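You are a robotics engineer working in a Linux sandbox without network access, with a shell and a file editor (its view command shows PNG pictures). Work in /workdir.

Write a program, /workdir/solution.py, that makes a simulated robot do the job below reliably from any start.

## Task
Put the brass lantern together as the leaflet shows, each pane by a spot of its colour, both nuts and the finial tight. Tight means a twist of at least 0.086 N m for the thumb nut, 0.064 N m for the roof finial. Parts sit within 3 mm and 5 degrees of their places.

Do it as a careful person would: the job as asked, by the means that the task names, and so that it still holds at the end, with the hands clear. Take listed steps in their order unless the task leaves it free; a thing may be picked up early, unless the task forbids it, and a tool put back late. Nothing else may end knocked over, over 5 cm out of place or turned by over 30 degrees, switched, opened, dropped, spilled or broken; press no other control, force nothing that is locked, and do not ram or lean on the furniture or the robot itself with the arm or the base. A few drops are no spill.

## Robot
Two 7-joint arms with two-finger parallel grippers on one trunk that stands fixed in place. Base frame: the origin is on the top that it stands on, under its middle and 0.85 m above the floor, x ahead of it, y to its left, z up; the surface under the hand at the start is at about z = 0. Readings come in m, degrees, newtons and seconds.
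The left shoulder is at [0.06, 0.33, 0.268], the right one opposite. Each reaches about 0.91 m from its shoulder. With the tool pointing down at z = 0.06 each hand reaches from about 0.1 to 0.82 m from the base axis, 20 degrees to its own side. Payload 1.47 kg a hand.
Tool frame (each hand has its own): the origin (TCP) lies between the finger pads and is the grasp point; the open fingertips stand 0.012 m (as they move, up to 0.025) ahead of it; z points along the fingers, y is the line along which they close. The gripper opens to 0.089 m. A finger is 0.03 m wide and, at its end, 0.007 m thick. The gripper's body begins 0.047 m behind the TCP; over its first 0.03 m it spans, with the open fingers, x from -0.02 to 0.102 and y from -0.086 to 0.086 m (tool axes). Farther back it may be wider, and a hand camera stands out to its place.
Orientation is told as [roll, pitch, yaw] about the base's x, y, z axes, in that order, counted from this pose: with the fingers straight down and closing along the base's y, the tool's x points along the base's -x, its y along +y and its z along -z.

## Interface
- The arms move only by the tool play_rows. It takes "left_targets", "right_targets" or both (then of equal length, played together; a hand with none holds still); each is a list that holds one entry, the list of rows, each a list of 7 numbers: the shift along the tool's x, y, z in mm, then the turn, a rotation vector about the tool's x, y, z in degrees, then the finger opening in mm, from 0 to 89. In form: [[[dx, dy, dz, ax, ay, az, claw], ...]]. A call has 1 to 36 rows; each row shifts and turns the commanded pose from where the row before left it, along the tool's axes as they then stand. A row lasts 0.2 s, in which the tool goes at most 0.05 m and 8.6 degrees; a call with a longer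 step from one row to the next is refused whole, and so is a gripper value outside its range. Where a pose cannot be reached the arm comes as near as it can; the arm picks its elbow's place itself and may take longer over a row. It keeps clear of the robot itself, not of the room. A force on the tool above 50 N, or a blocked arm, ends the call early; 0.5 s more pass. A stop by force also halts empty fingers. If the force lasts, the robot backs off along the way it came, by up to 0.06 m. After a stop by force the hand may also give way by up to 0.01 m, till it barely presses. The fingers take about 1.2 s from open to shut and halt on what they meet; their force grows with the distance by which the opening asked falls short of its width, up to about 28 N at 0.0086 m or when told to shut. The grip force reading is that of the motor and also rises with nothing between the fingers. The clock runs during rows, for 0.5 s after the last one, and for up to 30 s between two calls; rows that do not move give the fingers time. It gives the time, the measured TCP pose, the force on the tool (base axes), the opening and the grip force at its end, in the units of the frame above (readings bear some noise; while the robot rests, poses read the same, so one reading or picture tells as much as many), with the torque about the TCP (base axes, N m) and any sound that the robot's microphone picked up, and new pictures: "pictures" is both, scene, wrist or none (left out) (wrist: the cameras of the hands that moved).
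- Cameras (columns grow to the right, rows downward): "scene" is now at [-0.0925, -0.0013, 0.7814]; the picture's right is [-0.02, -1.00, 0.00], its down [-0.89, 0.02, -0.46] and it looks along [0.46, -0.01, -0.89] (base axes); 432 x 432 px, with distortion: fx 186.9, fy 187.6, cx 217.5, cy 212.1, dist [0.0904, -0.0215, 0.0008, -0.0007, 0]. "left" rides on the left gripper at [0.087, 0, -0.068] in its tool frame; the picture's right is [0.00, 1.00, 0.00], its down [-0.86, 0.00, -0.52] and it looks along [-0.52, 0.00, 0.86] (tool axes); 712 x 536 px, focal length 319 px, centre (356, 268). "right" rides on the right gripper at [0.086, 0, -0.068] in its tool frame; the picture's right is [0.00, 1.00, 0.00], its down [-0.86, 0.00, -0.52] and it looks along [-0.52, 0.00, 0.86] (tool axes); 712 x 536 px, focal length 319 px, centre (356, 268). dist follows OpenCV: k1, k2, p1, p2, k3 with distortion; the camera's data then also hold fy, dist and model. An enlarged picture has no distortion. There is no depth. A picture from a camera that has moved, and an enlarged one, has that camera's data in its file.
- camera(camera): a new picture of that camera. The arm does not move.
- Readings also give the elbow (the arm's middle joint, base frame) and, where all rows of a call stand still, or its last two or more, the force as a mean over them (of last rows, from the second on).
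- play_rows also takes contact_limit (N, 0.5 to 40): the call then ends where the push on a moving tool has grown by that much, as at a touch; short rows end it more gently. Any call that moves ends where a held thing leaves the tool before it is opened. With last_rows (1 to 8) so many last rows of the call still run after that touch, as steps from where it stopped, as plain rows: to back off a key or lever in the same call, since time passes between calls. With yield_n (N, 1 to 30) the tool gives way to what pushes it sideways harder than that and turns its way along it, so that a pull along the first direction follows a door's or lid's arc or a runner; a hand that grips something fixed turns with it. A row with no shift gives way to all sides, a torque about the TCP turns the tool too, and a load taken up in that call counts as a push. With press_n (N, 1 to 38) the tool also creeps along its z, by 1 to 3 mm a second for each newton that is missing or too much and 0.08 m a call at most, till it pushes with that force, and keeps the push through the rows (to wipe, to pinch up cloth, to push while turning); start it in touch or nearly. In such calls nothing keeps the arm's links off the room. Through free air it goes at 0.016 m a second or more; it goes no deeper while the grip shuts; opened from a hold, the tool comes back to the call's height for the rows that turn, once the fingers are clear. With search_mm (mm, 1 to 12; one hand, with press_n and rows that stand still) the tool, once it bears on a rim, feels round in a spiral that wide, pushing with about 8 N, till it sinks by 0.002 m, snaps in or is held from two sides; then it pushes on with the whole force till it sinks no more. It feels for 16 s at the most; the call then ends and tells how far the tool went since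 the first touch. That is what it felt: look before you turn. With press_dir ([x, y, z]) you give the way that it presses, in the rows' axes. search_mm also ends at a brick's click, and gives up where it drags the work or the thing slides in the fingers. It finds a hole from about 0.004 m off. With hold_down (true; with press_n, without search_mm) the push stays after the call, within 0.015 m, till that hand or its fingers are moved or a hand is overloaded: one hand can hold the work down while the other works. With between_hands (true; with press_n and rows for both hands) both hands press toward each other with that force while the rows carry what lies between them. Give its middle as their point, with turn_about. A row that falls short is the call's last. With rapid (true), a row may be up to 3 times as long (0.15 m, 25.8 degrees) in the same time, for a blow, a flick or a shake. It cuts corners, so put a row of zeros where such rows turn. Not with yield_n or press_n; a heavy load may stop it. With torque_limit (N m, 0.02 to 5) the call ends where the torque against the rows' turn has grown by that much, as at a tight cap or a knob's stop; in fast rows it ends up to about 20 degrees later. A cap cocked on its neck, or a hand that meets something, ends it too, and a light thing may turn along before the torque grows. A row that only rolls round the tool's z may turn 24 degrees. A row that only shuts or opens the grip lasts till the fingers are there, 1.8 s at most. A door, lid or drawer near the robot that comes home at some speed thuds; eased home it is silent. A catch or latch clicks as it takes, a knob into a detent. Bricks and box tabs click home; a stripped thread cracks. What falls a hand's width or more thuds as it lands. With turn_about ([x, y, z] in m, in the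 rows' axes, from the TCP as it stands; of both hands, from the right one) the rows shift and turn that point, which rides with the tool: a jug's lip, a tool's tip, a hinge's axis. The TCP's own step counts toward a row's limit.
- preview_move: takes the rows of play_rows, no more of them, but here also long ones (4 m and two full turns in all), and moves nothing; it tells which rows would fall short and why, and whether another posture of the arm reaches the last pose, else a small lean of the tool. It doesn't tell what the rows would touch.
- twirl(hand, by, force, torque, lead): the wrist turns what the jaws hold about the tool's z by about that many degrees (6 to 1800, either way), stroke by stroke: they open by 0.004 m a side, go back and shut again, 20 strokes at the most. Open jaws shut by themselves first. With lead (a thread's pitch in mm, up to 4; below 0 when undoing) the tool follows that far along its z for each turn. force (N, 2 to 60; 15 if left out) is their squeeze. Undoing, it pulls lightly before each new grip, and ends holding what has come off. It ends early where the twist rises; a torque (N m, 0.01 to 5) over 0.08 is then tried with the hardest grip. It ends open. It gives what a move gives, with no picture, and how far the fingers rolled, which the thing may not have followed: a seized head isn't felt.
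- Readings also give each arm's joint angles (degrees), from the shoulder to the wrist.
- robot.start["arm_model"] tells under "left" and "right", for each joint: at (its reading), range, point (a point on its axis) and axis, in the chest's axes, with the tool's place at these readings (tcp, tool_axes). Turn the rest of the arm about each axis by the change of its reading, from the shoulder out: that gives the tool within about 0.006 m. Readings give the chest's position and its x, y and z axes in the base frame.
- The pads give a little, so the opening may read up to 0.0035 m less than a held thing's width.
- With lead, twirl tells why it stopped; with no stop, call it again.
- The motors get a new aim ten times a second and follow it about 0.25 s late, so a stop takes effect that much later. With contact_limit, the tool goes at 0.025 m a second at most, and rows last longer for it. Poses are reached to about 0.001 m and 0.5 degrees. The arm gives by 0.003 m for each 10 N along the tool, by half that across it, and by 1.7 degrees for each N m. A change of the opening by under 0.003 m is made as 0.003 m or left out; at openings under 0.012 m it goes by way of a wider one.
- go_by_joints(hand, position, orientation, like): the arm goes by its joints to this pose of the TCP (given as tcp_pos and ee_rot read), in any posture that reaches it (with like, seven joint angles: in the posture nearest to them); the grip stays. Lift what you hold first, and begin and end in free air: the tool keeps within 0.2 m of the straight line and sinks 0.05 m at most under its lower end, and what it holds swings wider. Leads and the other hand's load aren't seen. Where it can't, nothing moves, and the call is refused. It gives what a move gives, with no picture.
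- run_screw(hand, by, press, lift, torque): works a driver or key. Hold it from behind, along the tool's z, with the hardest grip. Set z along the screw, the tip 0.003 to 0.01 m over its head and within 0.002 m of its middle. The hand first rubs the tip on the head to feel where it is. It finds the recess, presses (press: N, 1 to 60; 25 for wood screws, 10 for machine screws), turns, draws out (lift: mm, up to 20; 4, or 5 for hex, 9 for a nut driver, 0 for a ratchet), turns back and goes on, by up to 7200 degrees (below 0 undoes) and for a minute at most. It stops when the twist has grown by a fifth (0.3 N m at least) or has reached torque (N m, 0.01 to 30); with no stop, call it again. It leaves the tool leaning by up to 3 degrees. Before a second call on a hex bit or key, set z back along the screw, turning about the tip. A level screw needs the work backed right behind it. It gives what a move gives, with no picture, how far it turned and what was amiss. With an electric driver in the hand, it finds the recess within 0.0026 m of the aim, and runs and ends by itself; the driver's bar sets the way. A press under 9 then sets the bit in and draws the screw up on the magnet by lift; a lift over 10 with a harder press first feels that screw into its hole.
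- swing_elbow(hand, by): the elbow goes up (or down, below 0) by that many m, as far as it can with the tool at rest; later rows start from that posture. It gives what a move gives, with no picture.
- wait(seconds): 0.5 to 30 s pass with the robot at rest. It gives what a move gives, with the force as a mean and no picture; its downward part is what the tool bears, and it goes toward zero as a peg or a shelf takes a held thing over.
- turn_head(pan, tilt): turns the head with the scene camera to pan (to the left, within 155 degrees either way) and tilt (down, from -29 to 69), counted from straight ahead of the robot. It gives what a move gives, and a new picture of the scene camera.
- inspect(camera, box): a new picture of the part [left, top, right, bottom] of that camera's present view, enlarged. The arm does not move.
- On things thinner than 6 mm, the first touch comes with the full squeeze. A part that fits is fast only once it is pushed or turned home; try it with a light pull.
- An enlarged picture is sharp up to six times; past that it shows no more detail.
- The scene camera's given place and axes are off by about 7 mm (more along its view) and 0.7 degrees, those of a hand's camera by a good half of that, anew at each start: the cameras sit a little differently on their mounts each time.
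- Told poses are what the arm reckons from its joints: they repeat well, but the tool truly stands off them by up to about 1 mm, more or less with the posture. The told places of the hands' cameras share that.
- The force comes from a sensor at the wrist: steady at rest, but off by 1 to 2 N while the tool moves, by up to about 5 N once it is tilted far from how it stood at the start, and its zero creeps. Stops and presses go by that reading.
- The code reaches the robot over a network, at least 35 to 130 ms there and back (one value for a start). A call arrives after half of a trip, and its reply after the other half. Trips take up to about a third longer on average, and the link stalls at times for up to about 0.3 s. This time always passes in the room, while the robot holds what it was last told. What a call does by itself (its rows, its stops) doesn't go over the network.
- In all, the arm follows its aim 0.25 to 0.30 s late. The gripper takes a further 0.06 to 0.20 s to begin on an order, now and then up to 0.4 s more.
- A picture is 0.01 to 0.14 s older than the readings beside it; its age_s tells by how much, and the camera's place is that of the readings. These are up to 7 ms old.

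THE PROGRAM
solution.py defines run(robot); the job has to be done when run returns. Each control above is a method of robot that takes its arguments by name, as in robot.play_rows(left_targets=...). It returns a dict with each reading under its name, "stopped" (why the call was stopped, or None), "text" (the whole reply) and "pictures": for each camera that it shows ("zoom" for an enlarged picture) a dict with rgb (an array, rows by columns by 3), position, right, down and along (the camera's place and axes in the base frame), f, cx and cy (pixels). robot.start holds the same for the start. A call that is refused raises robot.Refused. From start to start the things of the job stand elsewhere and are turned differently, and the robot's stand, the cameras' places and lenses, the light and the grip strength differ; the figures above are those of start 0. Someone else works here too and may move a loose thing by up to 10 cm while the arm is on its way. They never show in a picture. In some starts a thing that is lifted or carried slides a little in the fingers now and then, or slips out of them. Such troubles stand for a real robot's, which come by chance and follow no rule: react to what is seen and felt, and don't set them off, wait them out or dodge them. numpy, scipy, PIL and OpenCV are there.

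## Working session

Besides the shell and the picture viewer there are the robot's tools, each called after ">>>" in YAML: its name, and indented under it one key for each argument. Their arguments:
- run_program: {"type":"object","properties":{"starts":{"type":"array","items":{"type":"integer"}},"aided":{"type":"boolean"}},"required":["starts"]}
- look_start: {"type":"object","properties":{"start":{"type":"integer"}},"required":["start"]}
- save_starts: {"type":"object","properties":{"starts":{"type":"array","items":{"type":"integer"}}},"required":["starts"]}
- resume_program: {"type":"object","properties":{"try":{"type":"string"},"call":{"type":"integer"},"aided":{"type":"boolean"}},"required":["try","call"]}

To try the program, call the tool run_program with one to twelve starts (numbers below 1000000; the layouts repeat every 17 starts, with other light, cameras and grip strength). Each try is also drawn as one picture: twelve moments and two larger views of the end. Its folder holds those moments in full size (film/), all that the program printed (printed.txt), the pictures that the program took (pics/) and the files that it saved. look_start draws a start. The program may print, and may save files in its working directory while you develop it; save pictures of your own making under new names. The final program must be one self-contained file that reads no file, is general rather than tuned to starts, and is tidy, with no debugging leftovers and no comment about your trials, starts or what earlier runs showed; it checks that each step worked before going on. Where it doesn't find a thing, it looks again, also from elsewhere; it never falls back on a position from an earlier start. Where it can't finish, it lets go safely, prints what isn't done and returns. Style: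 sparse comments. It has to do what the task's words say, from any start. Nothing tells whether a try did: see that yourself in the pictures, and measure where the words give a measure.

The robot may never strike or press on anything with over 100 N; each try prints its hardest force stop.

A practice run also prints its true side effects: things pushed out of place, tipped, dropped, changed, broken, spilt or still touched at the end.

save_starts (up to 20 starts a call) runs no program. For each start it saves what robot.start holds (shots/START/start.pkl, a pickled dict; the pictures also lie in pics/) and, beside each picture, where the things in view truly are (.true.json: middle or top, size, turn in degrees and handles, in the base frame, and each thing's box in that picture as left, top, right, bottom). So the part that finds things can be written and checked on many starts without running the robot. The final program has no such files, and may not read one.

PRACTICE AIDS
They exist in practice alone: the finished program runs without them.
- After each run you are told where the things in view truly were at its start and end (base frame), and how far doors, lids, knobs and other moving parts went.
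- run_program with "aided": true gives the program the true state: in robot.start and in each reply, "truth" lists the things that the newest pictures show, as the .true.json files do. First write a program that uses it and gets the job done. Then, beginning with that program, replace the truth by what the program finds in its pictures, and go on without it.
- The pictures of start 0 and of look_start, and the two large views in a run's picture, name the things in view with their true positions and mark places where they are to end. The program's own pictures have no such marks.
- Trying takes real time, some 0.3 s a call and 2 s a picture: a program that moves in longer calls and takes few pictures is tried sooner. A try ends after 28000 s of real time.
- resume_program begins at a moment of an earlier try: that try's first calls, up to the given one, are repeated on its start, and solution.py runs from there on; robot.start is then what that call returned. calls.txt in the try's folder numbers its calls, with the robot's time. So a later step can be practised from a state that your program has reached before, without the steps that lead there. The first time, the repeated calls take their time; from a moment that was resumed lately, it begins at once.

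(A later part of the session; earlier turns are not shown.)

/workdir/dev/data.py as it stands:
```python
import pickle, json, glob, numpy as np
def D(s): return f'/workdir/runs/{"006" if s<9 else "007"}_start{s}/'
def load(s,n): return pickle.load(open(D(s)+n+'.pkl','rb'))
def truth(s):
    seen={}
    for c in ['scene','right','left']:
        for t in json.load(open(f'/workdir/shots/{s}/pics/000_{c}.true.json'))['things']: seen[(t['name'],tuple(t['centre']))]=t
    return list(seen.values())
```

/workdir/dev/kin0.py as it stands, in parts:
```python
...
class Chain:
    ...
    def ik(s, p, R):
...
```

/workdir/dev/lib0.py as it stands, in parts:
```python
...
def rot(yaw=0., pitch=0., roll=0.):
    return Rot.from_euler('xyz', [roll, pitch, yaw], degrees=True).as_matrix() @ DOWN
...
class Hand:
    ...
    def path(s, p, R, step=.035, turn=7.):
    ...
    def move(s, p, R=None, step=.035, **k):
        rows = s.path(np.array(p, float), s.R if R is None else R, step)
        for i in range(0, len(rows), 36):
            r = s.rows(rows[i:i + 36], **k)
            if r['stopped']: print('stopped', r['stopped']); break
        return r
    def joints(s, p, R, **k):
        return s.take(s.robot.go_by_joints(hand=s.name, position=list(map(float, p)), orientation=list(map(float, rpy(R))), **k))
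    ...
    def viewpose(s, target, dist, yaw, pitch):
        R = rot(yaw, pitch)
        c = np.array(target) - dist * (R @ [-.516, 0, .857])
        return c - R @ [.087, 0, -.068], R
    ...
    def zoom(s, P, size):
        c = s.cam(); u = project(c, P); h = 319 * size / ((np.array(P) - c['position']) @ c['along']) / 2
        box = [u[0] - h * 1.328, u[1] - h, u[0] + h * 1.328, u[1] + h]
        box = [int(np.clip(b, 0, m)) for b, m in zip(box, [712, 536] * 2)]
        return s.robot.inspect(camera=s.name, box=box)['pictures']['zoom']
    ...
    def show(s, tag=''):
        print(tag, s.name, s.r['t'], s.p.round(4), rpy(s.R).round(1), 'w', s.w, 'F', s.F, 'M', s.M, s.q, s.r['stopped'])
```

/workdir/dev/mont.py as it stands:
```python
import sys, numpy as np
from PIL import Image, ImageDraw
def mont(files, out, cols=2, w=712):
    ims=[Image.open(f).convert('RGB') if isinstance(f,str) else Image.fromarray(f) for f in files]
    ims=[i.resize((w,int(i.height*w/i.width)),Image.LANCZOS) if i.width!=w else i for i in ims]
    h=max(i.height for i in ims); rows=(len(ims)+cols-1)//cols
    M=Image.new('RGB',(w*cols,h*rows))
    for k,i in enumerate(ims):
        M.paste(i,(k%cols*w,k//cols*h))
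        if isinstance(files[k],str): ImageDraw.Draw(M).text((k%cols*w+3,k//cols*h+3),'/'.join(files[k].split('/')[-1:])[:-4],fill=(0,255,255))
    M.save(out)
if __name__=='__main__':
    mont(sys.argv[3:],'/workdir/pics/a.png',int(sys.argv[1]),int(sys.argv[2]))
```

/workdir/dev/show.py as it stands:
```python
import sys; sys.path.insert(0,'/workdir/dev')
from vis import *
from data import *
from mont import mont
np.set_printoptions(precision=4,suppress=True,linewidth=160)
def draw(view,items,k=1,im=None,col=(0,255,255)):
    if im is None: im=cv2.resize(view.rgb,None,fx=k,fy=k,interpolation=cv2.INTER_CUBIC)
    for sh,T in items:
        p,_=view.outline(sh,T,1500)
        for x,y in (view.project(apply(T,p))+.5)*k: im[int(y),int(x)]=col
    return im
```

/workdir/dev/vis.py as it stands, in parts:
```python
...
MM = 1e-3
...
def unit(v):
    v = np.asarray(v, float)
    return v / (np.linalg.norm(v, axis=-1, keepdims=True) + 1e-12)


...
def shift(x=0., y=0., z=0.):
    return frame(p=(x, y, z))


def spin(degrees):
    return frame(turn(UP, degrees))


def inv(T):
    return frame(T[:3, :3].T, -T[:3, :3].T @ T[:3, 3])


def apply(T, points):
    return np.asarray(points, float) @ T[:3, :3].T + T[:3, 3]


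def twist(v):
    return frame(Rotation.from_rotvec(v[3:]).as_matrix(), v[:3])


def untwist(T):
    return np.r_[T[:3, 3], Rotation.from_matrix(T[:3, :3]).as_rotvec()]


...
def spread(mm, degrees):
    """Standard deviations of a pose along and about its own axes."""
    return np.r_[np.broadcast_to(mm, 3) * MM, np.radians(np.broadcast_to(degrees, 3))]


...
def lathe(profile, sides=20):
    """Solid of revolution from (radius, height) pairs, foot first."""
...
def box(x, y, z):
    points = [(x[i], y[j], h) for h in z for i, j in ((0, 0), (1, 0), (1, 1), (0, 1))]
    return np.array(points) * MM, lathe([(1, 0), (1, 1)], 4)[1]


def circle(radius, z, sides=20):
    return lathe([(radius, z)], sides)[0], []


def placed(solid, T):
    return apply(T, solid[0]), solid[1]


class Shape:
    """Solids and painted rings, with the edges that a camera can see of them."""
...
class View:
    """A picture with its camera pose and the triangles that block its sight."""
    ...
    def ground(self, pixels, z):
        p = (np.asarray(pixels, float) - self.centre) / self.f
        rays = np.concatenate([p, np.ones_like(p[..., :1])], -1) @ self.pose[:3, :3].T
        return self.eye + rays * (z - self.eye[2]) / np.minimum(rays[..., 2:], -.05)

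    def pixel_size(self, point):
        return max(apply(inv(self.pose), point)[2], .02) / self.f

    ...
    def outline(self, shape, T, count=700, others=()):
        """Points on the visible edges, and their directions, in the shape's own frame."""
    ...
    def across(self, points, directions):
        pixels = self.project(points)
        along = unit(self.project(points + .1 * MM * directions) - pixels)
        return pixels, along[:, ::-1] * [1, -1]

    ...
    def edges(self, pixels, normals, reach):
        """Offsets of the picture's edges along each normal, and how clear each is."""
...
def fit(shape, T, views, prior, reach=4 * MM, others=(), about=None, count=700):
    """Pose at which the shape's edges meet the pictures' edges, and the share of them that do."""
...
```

View /workdir/pics/a.png

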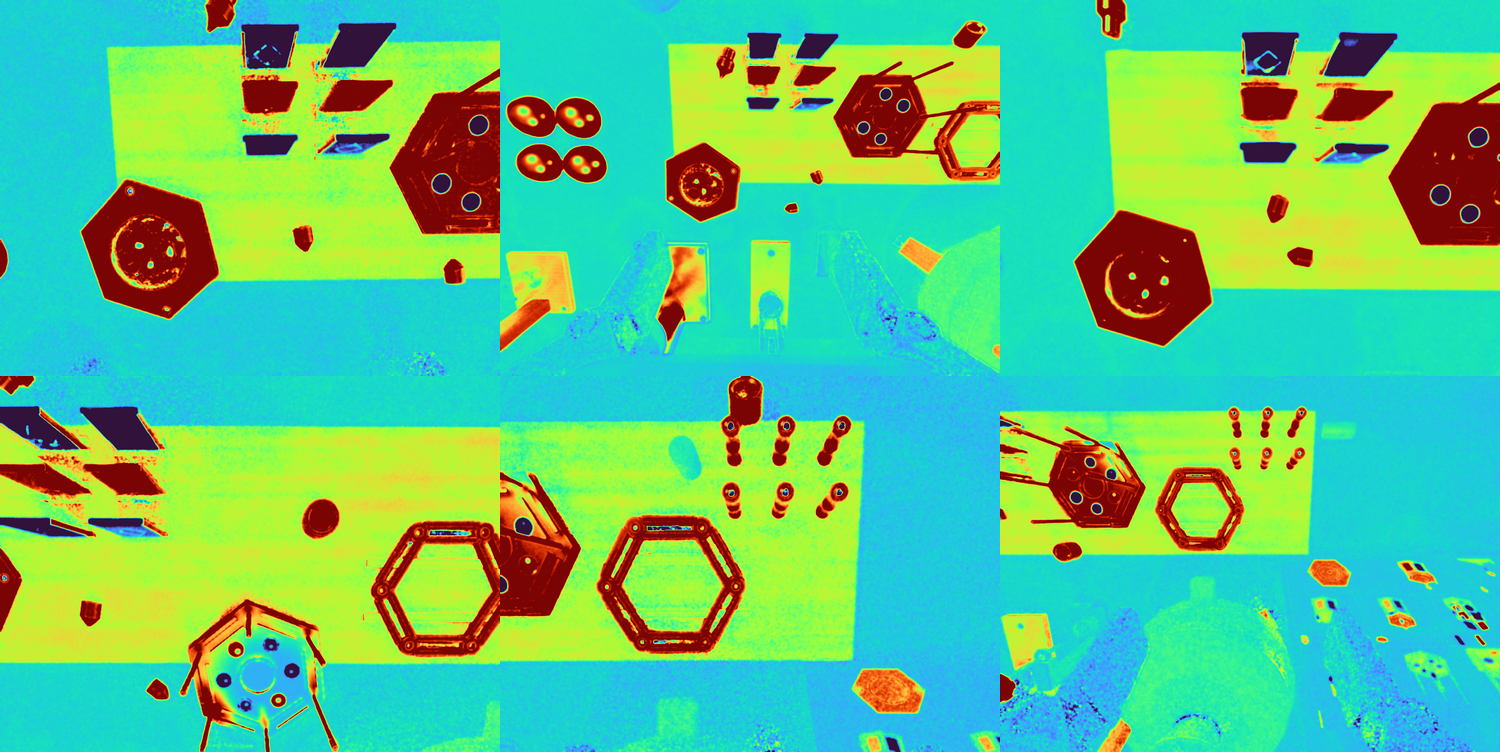

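```bash
cd /workdir
cat > dev/dims.py <<'EOF'
from show import *
from scipy.optimize import least_squares
def fitdims(build, P, groups, iters=4, reach=(2,1.2,.7,.5), fixed=(), prior=None, sig=2.):
    """groups: list of [T, views]; refines poses and the dict P of dimensions."""
    keys=[k for k in P if k not in fixed]; prior=spread(5,5) if prior is None else prior
    for it in range(iters):
        sh=build(P); dE=[(build({**P,k:P[k]+.01}).ends-sh.ends)/.01 for k in keys]
        n=len(keys); N=n+6*len(groups); H=np.zeros((N,N)); g=np.zeros(N); H[range(n),range(n)]=1/sig**2; sc=[]
        for gi,G in enumerate(groups):
            G[0],s=fit(sh,G[0],G[1],prior,reach=3*MM if it==0 else 1*MM,count=1500); T=G[0]; sc.append(s)
            ix=np.r_[0:n,n+6*gi:n+6*gi+6]; H[ix[n:],ix[n:]]+=prior**-2.
            for v in G[1]:
                pts,dirs=v.outline(sh,T,2500)
                a=sh.ends[:,0]; d=sh.ends[:,1]-a; idx=[];fr=[]
                for c in range(0,len(pts),200):
                    t=(((pts[c:c+200,None]-a)*d).sum(2)/((d*d).sum(1)+1e-18)).clip(0,1); e=np.linalg.norm(a+t[...,None]*d-pts[c:c+200,None],axis=2); i=e.argmin(1); idx+=list(i); fr+=list(t[range(len(i)),i])
                idx=np.array(idx); fr=np.array(fr)[:,None]
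                px,nr=v.across(apply(T,pts),dirs@T[:3,:3].T); sg=max(reach[min(it,len(reach)-1)]*MM/v.pixel_size(T[:3,3])/2,.8)
                off,cl=v.edges(px,nr,int(3*sg)+1); odds=cl*np.exp(-.5*(off/sg)**2); sh_=odds/(odds.sum(1,keepdims=True)+.15)
                C=inv(v.pose)@T; p=apply(C,pts); dd=np.c_[nr,-(nr*p[:,:2]).sum(1)/p[:,2]]*v.f/p[:,2:]@C[:3,:3]
                J=np.c_[np.array([((E[idx,0]*(1-fr)+E[idx,1]*fr)*dd).sum(1) for E in dE]).T,dd,np.cross(pts,dd)]
                H[np.ix_(ix,ix)]+=.1*(J.T*sh_.sum(1))@J/sg**2; g[ix]+=.1*J.T@(sh_*off).sum(1)/sg**2
        x=np.linalg.solve(H,g)
        for k,dx in zip(keys,x): P[k]=round(float(P[k]+dx),2)
        for gi,G in enumerate(groups): G[0]=G[0]@twist(x[n+6*gi:n+6*gi+6])
    print(P,np.round(sc,2))
    return build(P)
def handeye(views,Ts,verbose=False):
    seen=[inv(v.pose)@T for v,T in zip(views,Ts)]
    def res(x):
        X=twist(x[:6]); B=Ts[0]@twist(x[6:])
        return np.concatenate([untwist(inv(B)@v.told@X@s)/spread(.3,.1) for v,s in zip(views,seen)]+[x[:6]/spread(4,.5)])
    r=least_squares(res,np.zeros(12),x_scale=1e-3)
    if verbose: print((r.fun[:-6].reshape(-1,6)*[.3,.3,.3,.1,.1,.1]).round(2))
    return twist(r.x[:6]),Ts[0]@twist(r.x[6:])
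def base(P):
    s=[lathe([(P['R0'],0),(P['R0'],P['h0']),(P['R'],P['h0']+.01),(P['R'],P['h'])],6), lathe([(P['ro'],P['h']),(P['ro'],P['rh']),(P['ri'],P['rh']),(P['ri'],P['h']+.1)],24)]
    for k in range(6):
        top=P['long'] if k%3==0 else P['short']; c=P['lc'] if k%3==0 else P['sc']; tr=P['lt'] if k%3==0 else P['st']
        s.append(placed(lathe([(P['rod'],P['h']),(P['rod'],top-c),(tr,top)],12),spin(60*k)@shift(P['rr']*MM)))
        S=spin(60*k+30)
        s+=[placed(box((P['a'],P['b']),(-P['l'],P['l']),(P['h'],P['gh'])),S),placed(box((P['c'],P['d']),(-P['l'],P['l']),(P['h'],P['gh'])),S)]
        s.append(placed(circle(P['sr'],P['sz']),S@shift(P['sp']*MM)))
    return Shape(*s)
EOF
cat > /tmp/a.py <<'EOF'
import sys; sys.path.insert(0,'/workdir/dev')
from dims import *
import time
P=dict(R0=81,h0=6,R=78,h=12,ro=21.3,ri=18,rh=18,long=126,short=113,lc=3,sc=3,lt=2,st=1.2,rod=3,rr=67.5,a=50.6,b=54.6,c=63,d=67,l=22.5,gh=17,sr=9,sz=12.5,sp=38.3)
G=[]
for s in (0,3):
    t=truth(s)[0]; T=shift(*t['centre'][:2],.012)@spin(t['yaw'])
    for h in ('right',):
        for i in range(4):
            v=View(load(s,f'{h}_c{i}')); T1,sc=fit(base(P),T,[v],spread(5,1),reach=8*MM); G.append([T1,[v]])
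v=View(pickle.load(open('/workdir/runs/004_start0/base_side.pkl','rb'))); T1,sc=fit(base(P),shift(.292,.015,.012)@spin(-90),[v],spread(5,1),reach=8*MM); G.append([T1,[v]])
sh=fitdims(base,P,G,iters=8,reach=(3,3,2,2,1.2,1,.7,.5),fixed=('R0','long'))
mont([draw(G[i][1][0],[(sh,G[i][0])],2)[100:900,200:1250] for i in (0,8)],'/workdir/pics/a.png',2,900)
EOF
time python3 /tmp/a.py
```

```text
{'R0': 81, 'h0': 7.96, 'R': 78.81, 'h': 14.67, 'ro': 21.22, 'ri': 18.3, 'rh': 14.34, 'long': 126, 'short': 110.89, 'lc': 3.36, 'sc': 6.32, 'lt': 2.59, 'st': 0.39, 'rod': 2.84, 'rr': 66.85, 'a': 50.13, 'b': 53.84, 'c': 62.49, 'd': 67.69, 'l': 22.33, 'gh': 18.37, 'sr': 8.95, 'sz': 15.47, 'sp': 37.37} [0.62 0.7  0.62 0.64 0.67 0.74 0.68 0.72 0.54]
real	0m21.503s
user	0m30.760s
sys	0m3.669s
```

View /workdir/pics/a.png

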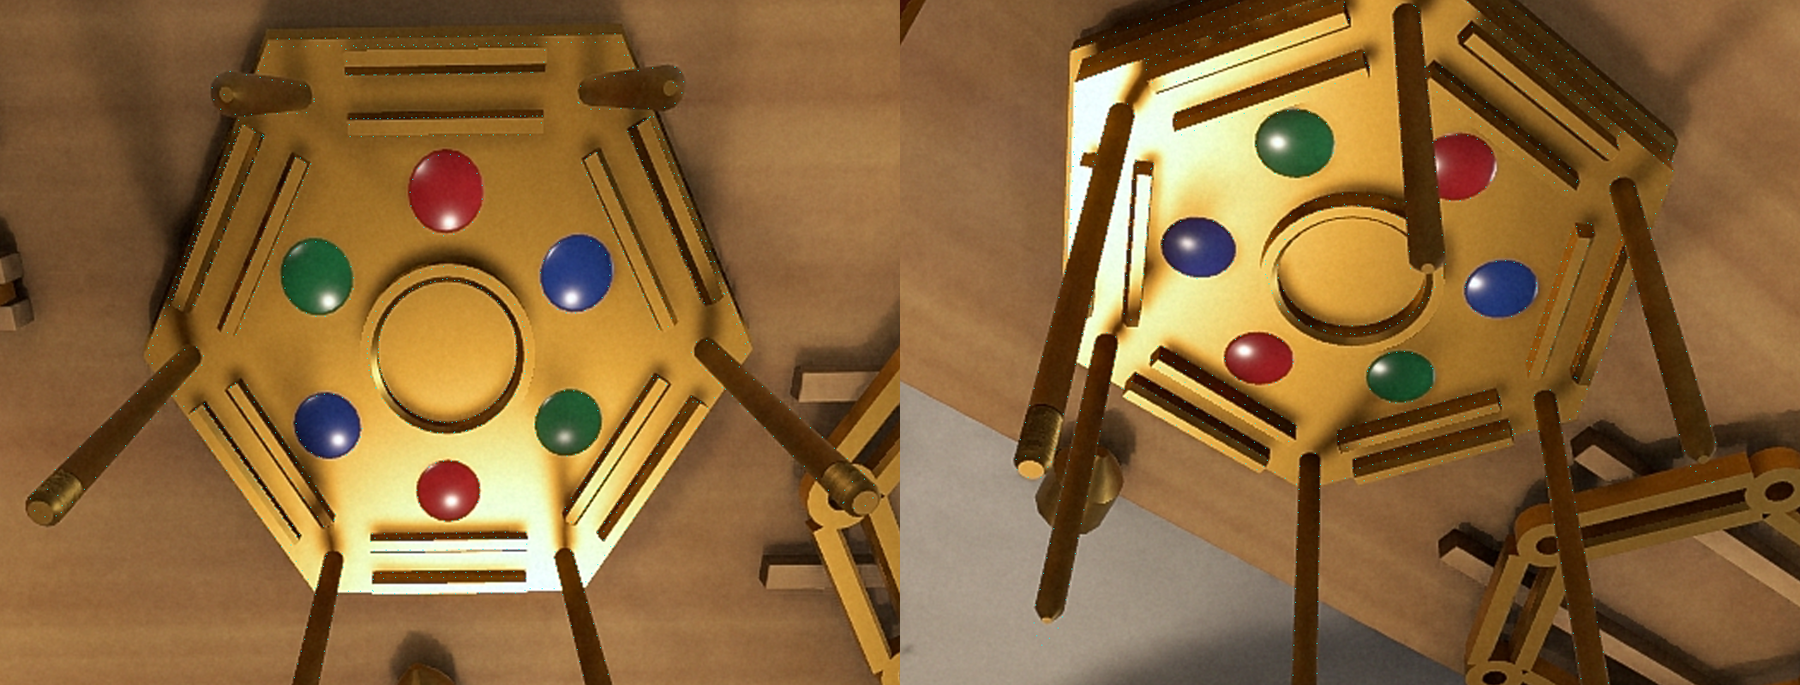

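```bash
cd /workdir && cat > solution.py <<'EOF'
import sys,time; sys.path.insert(0,'/workdir/dev')
from kin0 import *
def sv(n,p,H=None): 
    p=dict(p); p['r']={k:v for k,v in H.r.items() if k!='pictures'} if H else None; p['hand']=H.name; pickle.dump(p,open(n+'.pkl','wb'))
def run(robot):
    L,Rr=Hand(robot,'left'),Hand(robot,'right')
    T={t['name']:t for t in robot.start['truth']}
    b=np.array(T['lantern base']['centre']); b[2]=.04
    def go(H,p,R):
        q,e=H.ch.ik(np.array(p),R)
        H.joints(p,R,like=list(map(float,q)))
    def look(H,n,t,views,size):
        for i,(d,yaw,pitch) in enumerate(views):
            p,R=H.viewpose(t,d,yaw,pitch)
            try:
                H.move([*H.p[:2],.27]); go(H,[*p[:2],.27],R); H.move(p,R)
            except robot.Refused as e: print(n,i,str(e)[:80]); continue
            sv(f'{n}{i}',H.zoom(t,size),H)
        H.move([*H.p[:2],.27])
    for H in (L,Rr): H.ch=Chain(robot.start,H.name)
    for H in (L,Rr): go(H,[.33,H.ch.side*.38,.33],rot(H.ch.side*30))
    H=L if b[0]<.3 else Rr; s=H.ch.side
    for i,(yaw,z) in enumerate([(0,.21),(60,.3),(120,.21),(180,.3),(240,.21),(300,.3)]):
        R=rot(s*yaw); p=b+R@[-.03,0,0]; p[2]=z
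        go(H,p,R); sv(f'c{i}',H.zoom(b,.22),H)
    if H is L:
        look(L,'base',[.292,.015,.07],[(.3,270,-42),(.3,250,-25)],.17)
        sv('baselow',L.zoom([.292,.015,.02],.09),L)
        look(L,'crown',[.332,.19,.028],[(.25,0,31),(.25,180,0),(.25,260,-20)],.16)
        look(L,'col',[.257,.3,.05],[(.2,0,31),(.25,200,-15),(.3,255,-38)],.1)
        look(L,'candle',[.362,.338,.037],[(.2,0,31),(.25,90,-15),(.3,100,-35)],.07)
        look(L,'cup',[.212,.14,.024],[(.2,0,31),(.25,180,-10),(.32,240,-30)],.06)
    else:
        look(H,'finial',[.2,-.27,.025],[(.2,-30,31),(.25,-180,0),(.25,-240,-15)],.08)
        look(H,'nut',[.38,-.135,.022],[(.17,0,31),(.2,-180,0),(.25,-270,-15)],.06)
        look(H,'roof',[.335,-.315,.04],[(.25,0,31),(.25,-180,0),(.3,-270,-38),(.33,-110,-30)],.15)
        look(H,'pane',[.275,-.15,.06],[(.25,0,31),(.25,-180,-15),(.3,-240,-25)],.13)
EOF
```

```text
(no output)
```

>>> run_program:
  starts: [0,7]
  aided: true

```text
start 0: the program ran to its end; ended at 103 s after 76 calls; force stops 0; side effects: none; picture: runs/008_start0/film.png
truly, at the start (base frame, m): lantern base middle [0.292, 0.015, 0.075], turned -90.0 degrees; candle cup middle [0.212, 0.14, 0.024], turned -90.0 degrees; short candle middle [0.362, 0.338, 0.037], turned 38.0 degrees; lantern column middle [0.207, 0.345, 0.05], turned -90.0 degrees; lantern column middle [0.207, 0.3, 0.05], turned -90.0 degrees; lantern column middle [0.207, 0.255, 0.05], turned -90.0 degrees; lantern column middle [0.257, 0.345, 0.05], turned -90.0 degrees; lantern column middle [0.257, 0.3, 0.05], turned -90.0 degrees; lantern column middle [0.257, 0.255, 0.05], turned -90.0 degrees; slotted crown middle [0.332, 0.19, 0.024], turned -90.0 degrees; red pane middle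 [0.198, -0.195, 0.059], turned -90.0 degrees; green pane middle [0.238, -0.12, 0.059], turned -90.0 degrees; blue pane middle [0.278, -0.195, 0.059], turned -90.0 degrees; red pane middle [0.278, -0.12, 0.059], turned -90.0 degrees; green pane middle [0.238, -0.195, 0.059], turned -90.0 degrees; blue pane middle [0.198, -0.12, 0.059], turned -90.0 degrees
truly, at the end (base frame, m): lantern base middle [0.292, 0.015, 0.075], turned -90.0 degrees; candle cup middle [0.212, 0.14, 0.024], turned -90.0 degrees; short candle middle [0.362, 0.338, 0.037], turned 38.0 degrees; lantern column middle [0.207, 0.3, 0.05], turned -90.0 degrees; lantern column middle [0.207, 0.255, 0.05], turned -90.0 degrees; lantern column middle [0.257, 0.345, 0.05], turned -90.0 degrees; lantern column middle [0.257, 0.3, 0.05], turned -90.0 degrees; lantern column middle [0.257, 0.255, 0.05], turned -90.0 degrees; slotted crown middle [0.332, 0.19, 0.024], turned -90.0 degrees; red pane middle [0.198, -0.195, 0.059], turned -90.0 degrees; green pane middle [0.238, -0.12, 0.059], turned -90.0 degrees; blue pane middle [0.278, -0.195, 0.059], turned -90.0 degrees; red pane middle [0.278, -0.12, 0.059], turned -90.0 degrees; green pane middle [0.238, -0.195, 0.059], turned -90.0 degrees; blue pane middle [0.198, -0.12, 0.059], turned -90.0 degrees; lantern roof middle [0.38, -0.323, 0.047], turned 13.0 degrees

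start 7: the program ran to its end; ended at 111 s after 70 calls; force stops 0; side effects: none; picture: runs/008_start7/film.png
truly, at the start (base frame, m): lantern base middle [0.406, 0.01, 0.075], turned -90.0 degrees; candle cup middle [0.271, -0.025, 0.024], turned -130.0 degrees; short candle middle [0.31, 0.311, 0.037], turned 43.0 degrees; lantern column middle [0.202, 0.35, 0.05], turned -90.0 degrees; lantern column middle [0.203, 0.305, 0.05], turned -90.0 degrees; lantern column middle [0.203, 0.26, 0.05], turned -90.0 degrees; lantern column middle [0.252, 0.35, 0.05], turned -90.0 degrees; lantern column middle [0.253, 0.305, 0.05], turned -90.0 degrees; lantern column middle [0.253, 0.26, 0.05], turned -90.0 degrees; slotted crown middle [0.328, 0.195, 0.024], turned -90.0 degrees; red pane middle [0.195, -0.19, 0.059], turned -90.0 degrees; green pane middle [0.235, -0.115, 0.059], turned -90.0 degrees; blue pane middle [0.275, -0.19, 0.059], turned -90.0 degrees; red pane middle [0.275, -0.115, 0.059], turned -90.0 degrees; green pane middle [0.235, -0.19, 0.059], turned -90.0 degrees; blue pane middle [0.195, -0.115, 0.059], turned -90.0 degrees
truly, at the end (base frame, m): lantern base middle [0.406, 0.01, 0.075], turned -90.0 degrees; candle cup middle [0.271, -0.025, 0.024], turned -130.0 degrees; short candle middle [0.31, 0.311, 0.037], turned 43.0 degrees; lantern column middle [0.202, 0.35, 0.05], turned -90.0 degrees; lantern column middle [0.203, 0.305, 0.05], turned -90.0 degrees; lantern column middle [0.203, 0.26, 0.05], turned -90.0 degrees; lantern column middle [0.252, 0.35, 0.05], turned -90.0 degrees; lantern column middle [0.253, 0.305, 0.05], turned -90.0 degrees; lantern column middle [0.253, 0.26, 0.05], turned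 -90.0 degrees; slotted crown middle [0.328, 0.195, 0.024], turned -90.0 degrees; red pane middle [0.195, -0.19, 0.059], turned -90.0 degrees; green pane middle [0.235, -0.115, 0.059], turned -90.0 degrees; blue pane middle [0.275, -0.19, 0.059], turned -90.0 degrees; red pane middle [0.275, -0.115, 0.059], turned -90.0 degrees; green pane middle [0.235, -0.19, 0.059], turned -90.0 degrees; blue pane middle [0.195, -0.115, 0.059], turned -90.0 degrees
```

```bash
cd /workdir
python3 - <<'EOF'
import sys; sys.path.insert(0,'/workdir/dev')
from show import *
import os
def ld(r,n): return pickle.load(open(f'/workdir/runs/{r}/{n}.pkl','rb'))
mont([ld('008_start0',n)['rgb'] for n in ('base0','col2','candle2')]+[ld('008_start7',n)['rgb'] for n in ('finial0','nut0','roof2')],'/workdir/pics/a.png',3,640)
EOF
```

```text
(no output)
```

View /workdir/pics/a.png

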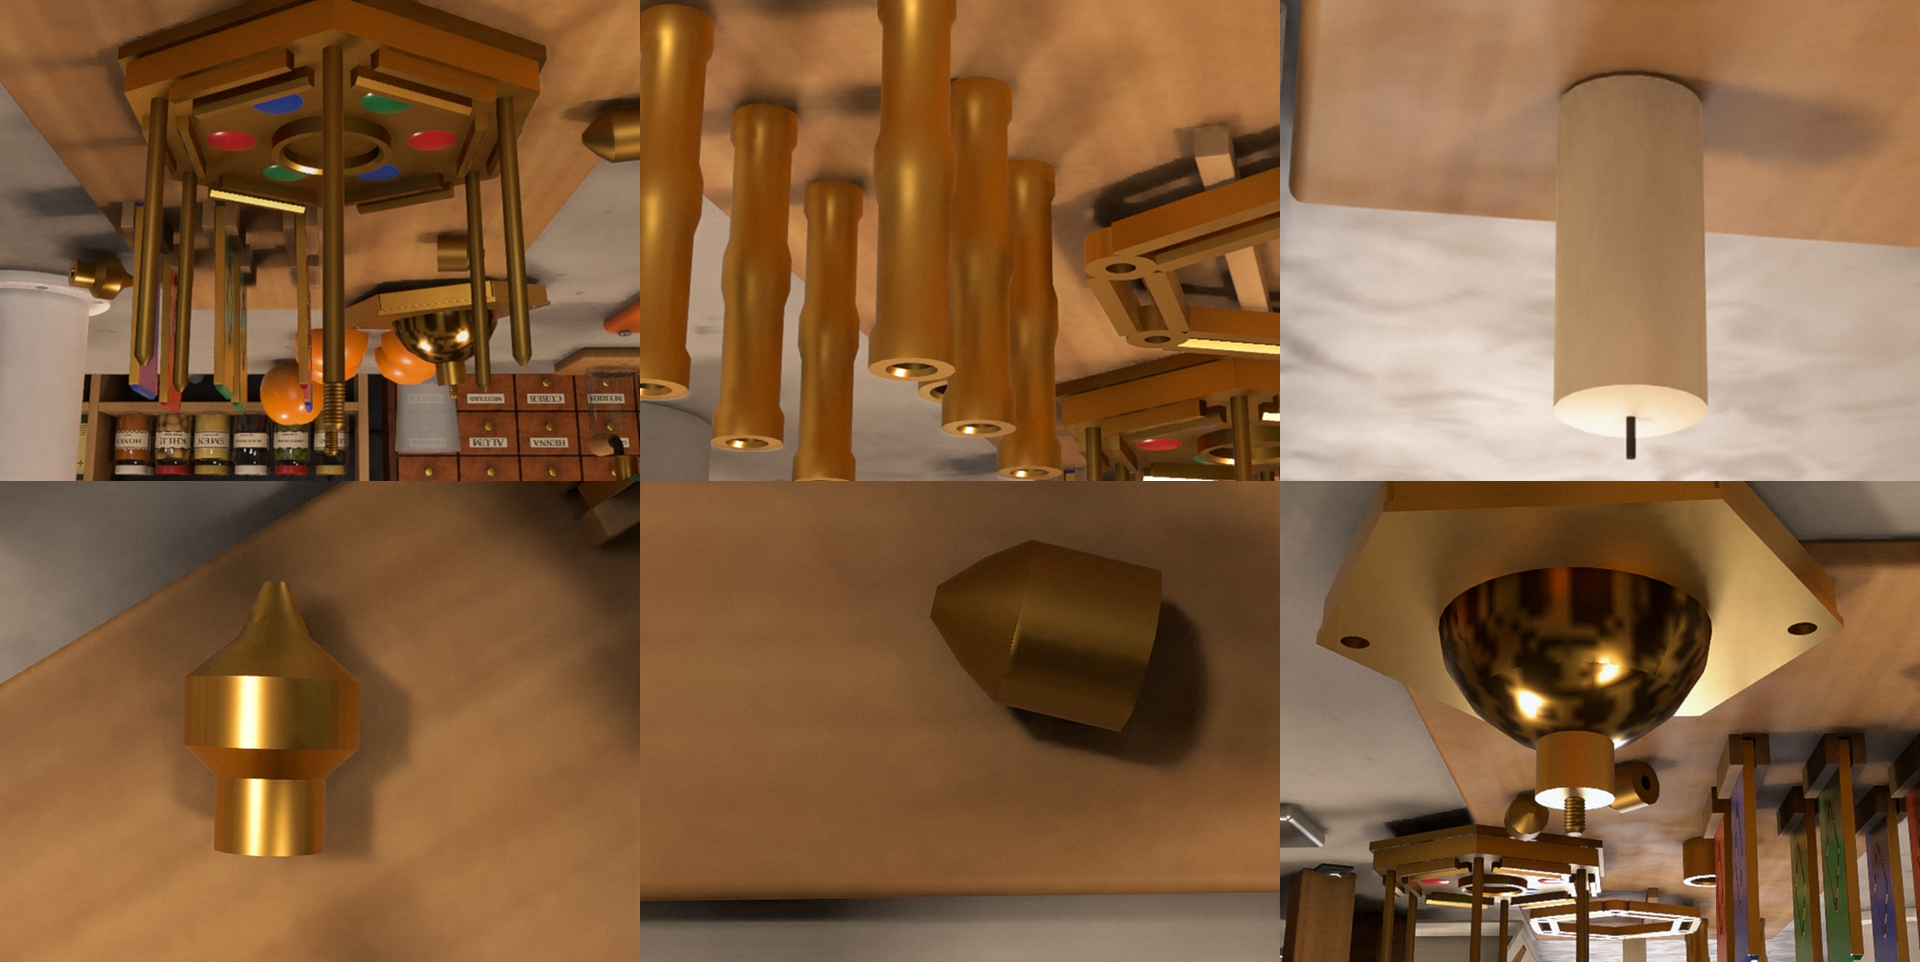

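```bash
cd /workdir && cat >> dev/dims.py <<'EOF'
def ld(r,n): return pickle.load(open(f'/workdir/runs/{r}/{n}.pkl','rb'))
def calib(run,sh,T):
    X=np.eye(4)
    for it in range(2):
        vs=[View(ld(run,f'c{i}'),X) for i in range(6)]
        r=[fit(sh,T,[v],spread(5,1),reach=8*MM if it==0 else 2*MM) for v in vs]
        X,T=handeye(vs,[a for a,b in r],it==1)
    print('X',untwist(X)/spread(1,1),'T',untwist(T)/spread(1,1),[round(b,2) for a,b in r])
    return X,T
def unproj(v,px,p0,n):
    d=v.ground(px,-1)-v.eye; return v.eye+d*((p0-v.eye)@n/(d@n))[...,None]
EOF
cat > /tmp/a.py <<'EOF'
import sys; sys.path.insert(0,'/workdir/dev')
from dims import *
P=dict(R0=81,h0=6,R=78.8,h=14,ro=21.3,ri=18.3,rh=20,long=126,short=109,lc=2,sc=4,lt=2,st=1.,rod=2.9,rr=66.9,a=50.1,b=53.9,c=62.4,d=66,l=22.3,gh=18,sr=9,sz=14.3,sp=37.4)
X,T=calib('008_start0',base(P),shift(.292,.015,.012)@spin(-90))
G=[[T,[View(ld('008_start0',n),X)]] for n in ['c0','c1','c2','c3','c4','c5','base0','base1','baselow']]
sh=fitdims(base,P,G,iters=6,reach=(2,1.5,1.2,1,.7,.5),fixed=(),prior=spread(.5,.1))
X,T=calib('008_start0',sh,T)
def big(v,items,k=2):
    im=cv2.resize((255*(v.rgb/255.)**.7).astype(np.uint8),None,fx=k,fy=k,interpolation=cv2.INTER_CUBIC); return draw(v,items,k,im)
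mont([big(G[6][1][0],[(sh,G[6][0])])[:,200:1300]],'/workdir/pics/a.png',1,1100)
EOF
time python3 /tmp/a.py
```

```text
[[ 0.32 -0.04  0.42  0.01 -0.15 -0.01]
 [-0.02  0.14  0.17  0.12 -0.05 -0.08]
 [-0.29 -0.12 -0.2  -0.15 -0.03  0.14]
 [ 0.45 -0.4  -0.02  0.   -0.04  0.06]
 [-0.55  0.55  0.22 -0.05  0.1  -0.05]
 [ 0.09 -0.13 -0.59  0.06  0.18 -0.06]]
X [-2.3665 -4.1557 -2.9815 -0.1745  0.0508 -0.0104] T [291.4489  15.4417  13.5939  -0.2152   0.0243 -89.8247] [np.float64(0.6), np.float64(0.61), np.float64(0.57), np.float64(0.56), np.float64(0.62), np.float64(0.61)]
{'R0': 81.34, 'h0': 3.68, 'R': 78.79, 'h': 13.46, 'ro': 22.2, 'ri': 18.02, 'rh': 19.12, 'long': 124.05, 'short': 108.04, 'lc': 1.59, 'sc': 9.36, 'lt': 2.33, 'st': 0.54, 'rod': 2.84, 'rr': 66.59, 'a': 49.58, 'b': 53.83, 'c': 62.71, 'd': 65.86, 'l': 22.29, 'gh': 19.0, 'sr': 8.9, 'sz': 13.57, 'sp': 37.25} [0.7  0.7  0.68 0.68 0.72 0.71 0.4  0.55 0.39]
[[ 0.35  0.13  0.18  0.03 -0.09  0.06]
 [ 0.04  0.01 -0.03 -0.04  0.01 -0.01]
 [-0.41 -0.17 -0.04  0.02  0.04 -0.02]
 [ 0.44 -0.25  0.11 -0.01 -0.    0.02]
 [-0.44  0.54  0.32  0.05 -0.    0.04]
 [ 0.02 -0.27 -0.54 -0.03  0.05 -0.1 ]]
X [-2.2634 -3.4653 -2.3528  0.0073  0.011   0.0401] T [291.4297  15.4419  13.364   -0.1915   0.0264 -89.8963] [np.float64(0.7), np.float64(0.72), np.float64(0.68), np.float64(0.69), np.float64(0.72), np.float64(0.72)]
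real	0m19.846s
user	0m26.529s
sys	0m2.898s
```

View /workdir/pics/a.png

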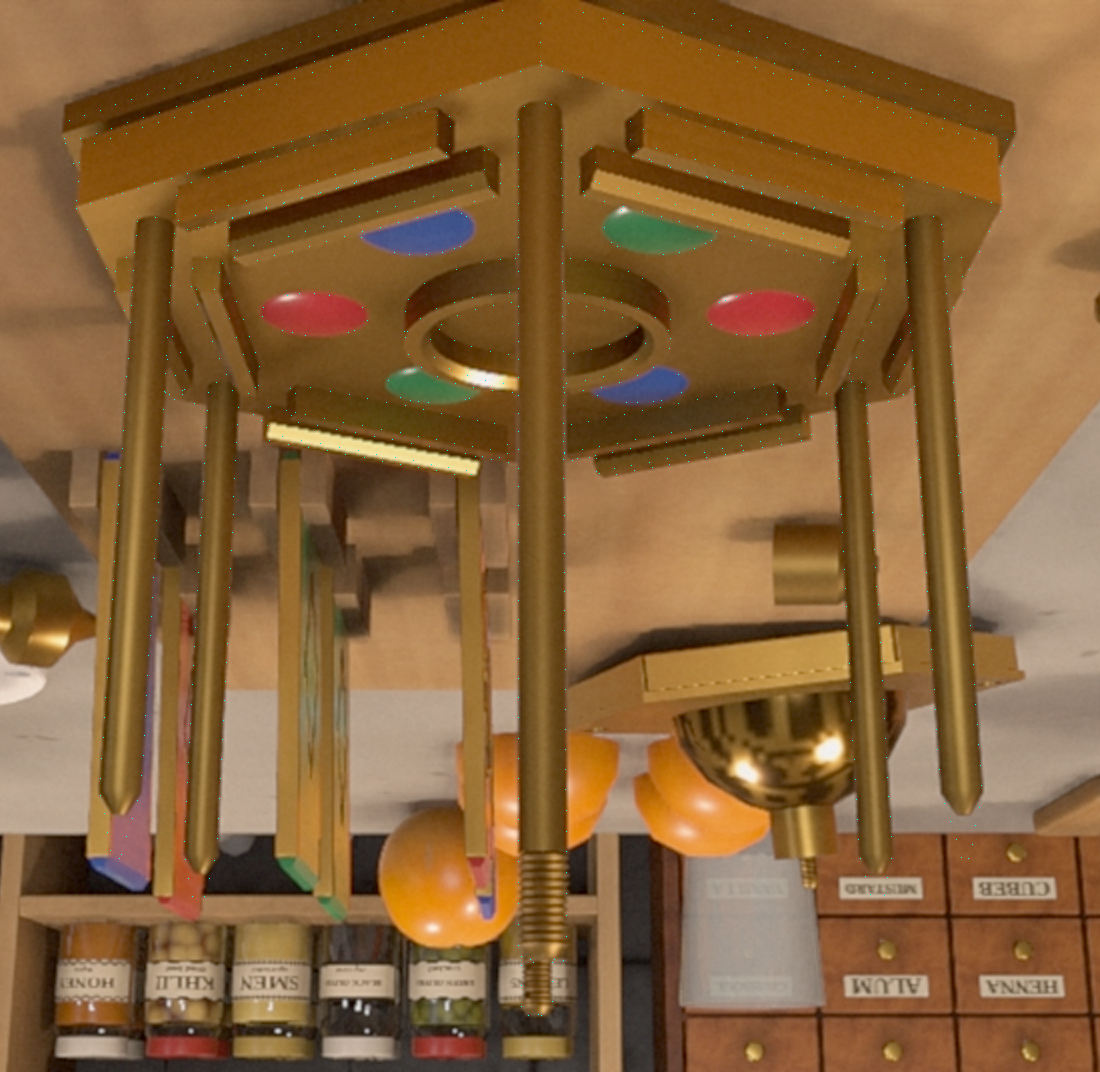

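```bash
cd /workdir && cat >> dev/dims.py <<'EOF'
def big(v,items,k=2):
    im=cv2.resize((255*(v.rgb/255.)**.7).astype(np.uint8),None,fx=k,fy=k,interpolation=cv2.INTER_CUBIC); return draw(v,items,k,im)
def prof(v,pxs,p0,axis):
    """(r,z) of silhouette pixels for a lathe with foot p0"""
    s=unit(np.cross(axis,v.eye-p0)); n=np.cross(s,axis); q=unproj(v,np.array(pxs,float),p0,n)-p0
    return np.c_[q@s,q@axis]/MM
EOF
cat > /tmp/a.py <<'EOF'
import sys; sys.path.insert(0,'/workdir/dev')
from dims import *
P={'R0': 81., 'h0': 4.5, 'R': 78.5, 'h': 14.5, 'ro': 22., 'ri': 18.02, 'rh': 20.3, 'long': 125.5, 'short': 102.5, 'lc': 1.3, 'sc': 4, 'lt': 2.0, 'st': 1., 'rod': 2.85, 'rr': 66.5, 'a': 49.58, 'b': 53.83, 'c': 62.3, 'd': 65.86, 'l': 22.29, 'gh': 20.0, 'sr': 8.9, 'sz': 14.7, 'sp': 37.25}
X,T=calib('008_start0',base(P),shift(.292,.015,.012)@spin(-90))
X7,T7=calib('008_start7',base(P),shift(.406,.01,.012)@spin(-90))
G=[[T,[View(ld('008_start0',n),X)]] for n in ['c0','c1','c2','c3','c4','c5','base0','base1','baselow']]+[[T7,[View(ld('008_start7',n),X7)]] for n in ['c0','c1','c2','c3','c4','c5']]
sh=fitdims(base,P,G,iters=6,reach=(1.5,1.2,1,.7,.5),fixed=('R0',),prior=spread(.5,.1))
X,T=calib('008_start0',sh,T); X7,T7=calib('008_start7',sh,T7)
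pickle.dump((X,T,X7,T7),open('/workdir/dev/cal008.pkl','wb'))
v=G[6][1][0]; T=G[6][0]
print(prof(v,np.array([[518,852],[566,852],[520,950],[538,1018],[538,100],[538,64]])/2+[100,0],apply(T,[-.0665,0,0]),UP))
ims=[]
for r,XX,ns in (('008_start0',X,('crown0','cup2')),('008_start7',X7,('roof3','pane1'))):
    ims+=[ld(r,n)['rgb'] for n in ns]
mont(ims,'/workdir/pics/a.png',2,712)
EOF
time python3 /tmp/a.py | grep -v '^ *\[\['| grep -v '^ \[' ; python3 /dev/null
```

```text
X [-2.3529 -3.4183 -2.3598 -0.0186  0.0386  0.02  ] T [291.4222  15.4349  13.0805  -0.1942   0.0538 -89.8594] [np.float64(0.68), np.float64(0.68), np.float64(0.67), np.float64(0.68), np.float64(0.7), np.float64(0.69)]
X [ 1.5962  2.5358  1.4751 -0.0961 -0.0906 -0.0794] T [406.5719  10.1986   8.7796   0.0079  -0.1297 -88.8942] [np.float64(0.69), np.float64(0.71), np.float64(0.69), np.float64(0.68), np.float64(0.67), np.float64(0.69)]
{'R0': 81.0, 'h0': 4.56, 'R': 78.28, 'h': 15.71, 'ro': 22.07, 'ri': 17.8, 'rh': 21.2, 'long': 125.4, 'short': 103.81, 'lc': 1.24, 'sc': 3.38, 'lt': 2.06, 'st': 1.06, 'rod': 2.82, 'rr': 66.11, 'a': 49.2, 'b': 53.45, 'c': 62.29, 'd': 65.43, 'l': 22.12, 'gh': 21.58, 'sr': 8.84, 'sz': 15.76, 'sp': 37.01} [0.71 0.71 0.7  0.7  0.73 0.72 0.48 0.67 0.5  0.73 0.74 0.73 0.71 0.7  0.7 ]
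X [-2.2559 -2.9249 -1.9923  0.0568  0.0152  0.0341] T [291.4213  15.4482  12.8236  -0.1764   0.0474 -89.8882] [np.float64(0.71), np.float64(0.72), np.float64(0.7), np.float64(0.71), np.float64(0.72), np.float64(0.71)]
X [ 1.5185  3.1332  1.7048 -0.0084 -0.0801 -0.0642] T [406.5832  10.192    8.612    0.0259  -0.1413 -88.906 ] [np.float64(0.74), np.float64(0.73), np.float64(0.73), np.float64(0.71), np.float64(0.7), np.float64(0.71)]
real	0m27.945s
user	0m39.186s
sys	0m4.695s
```

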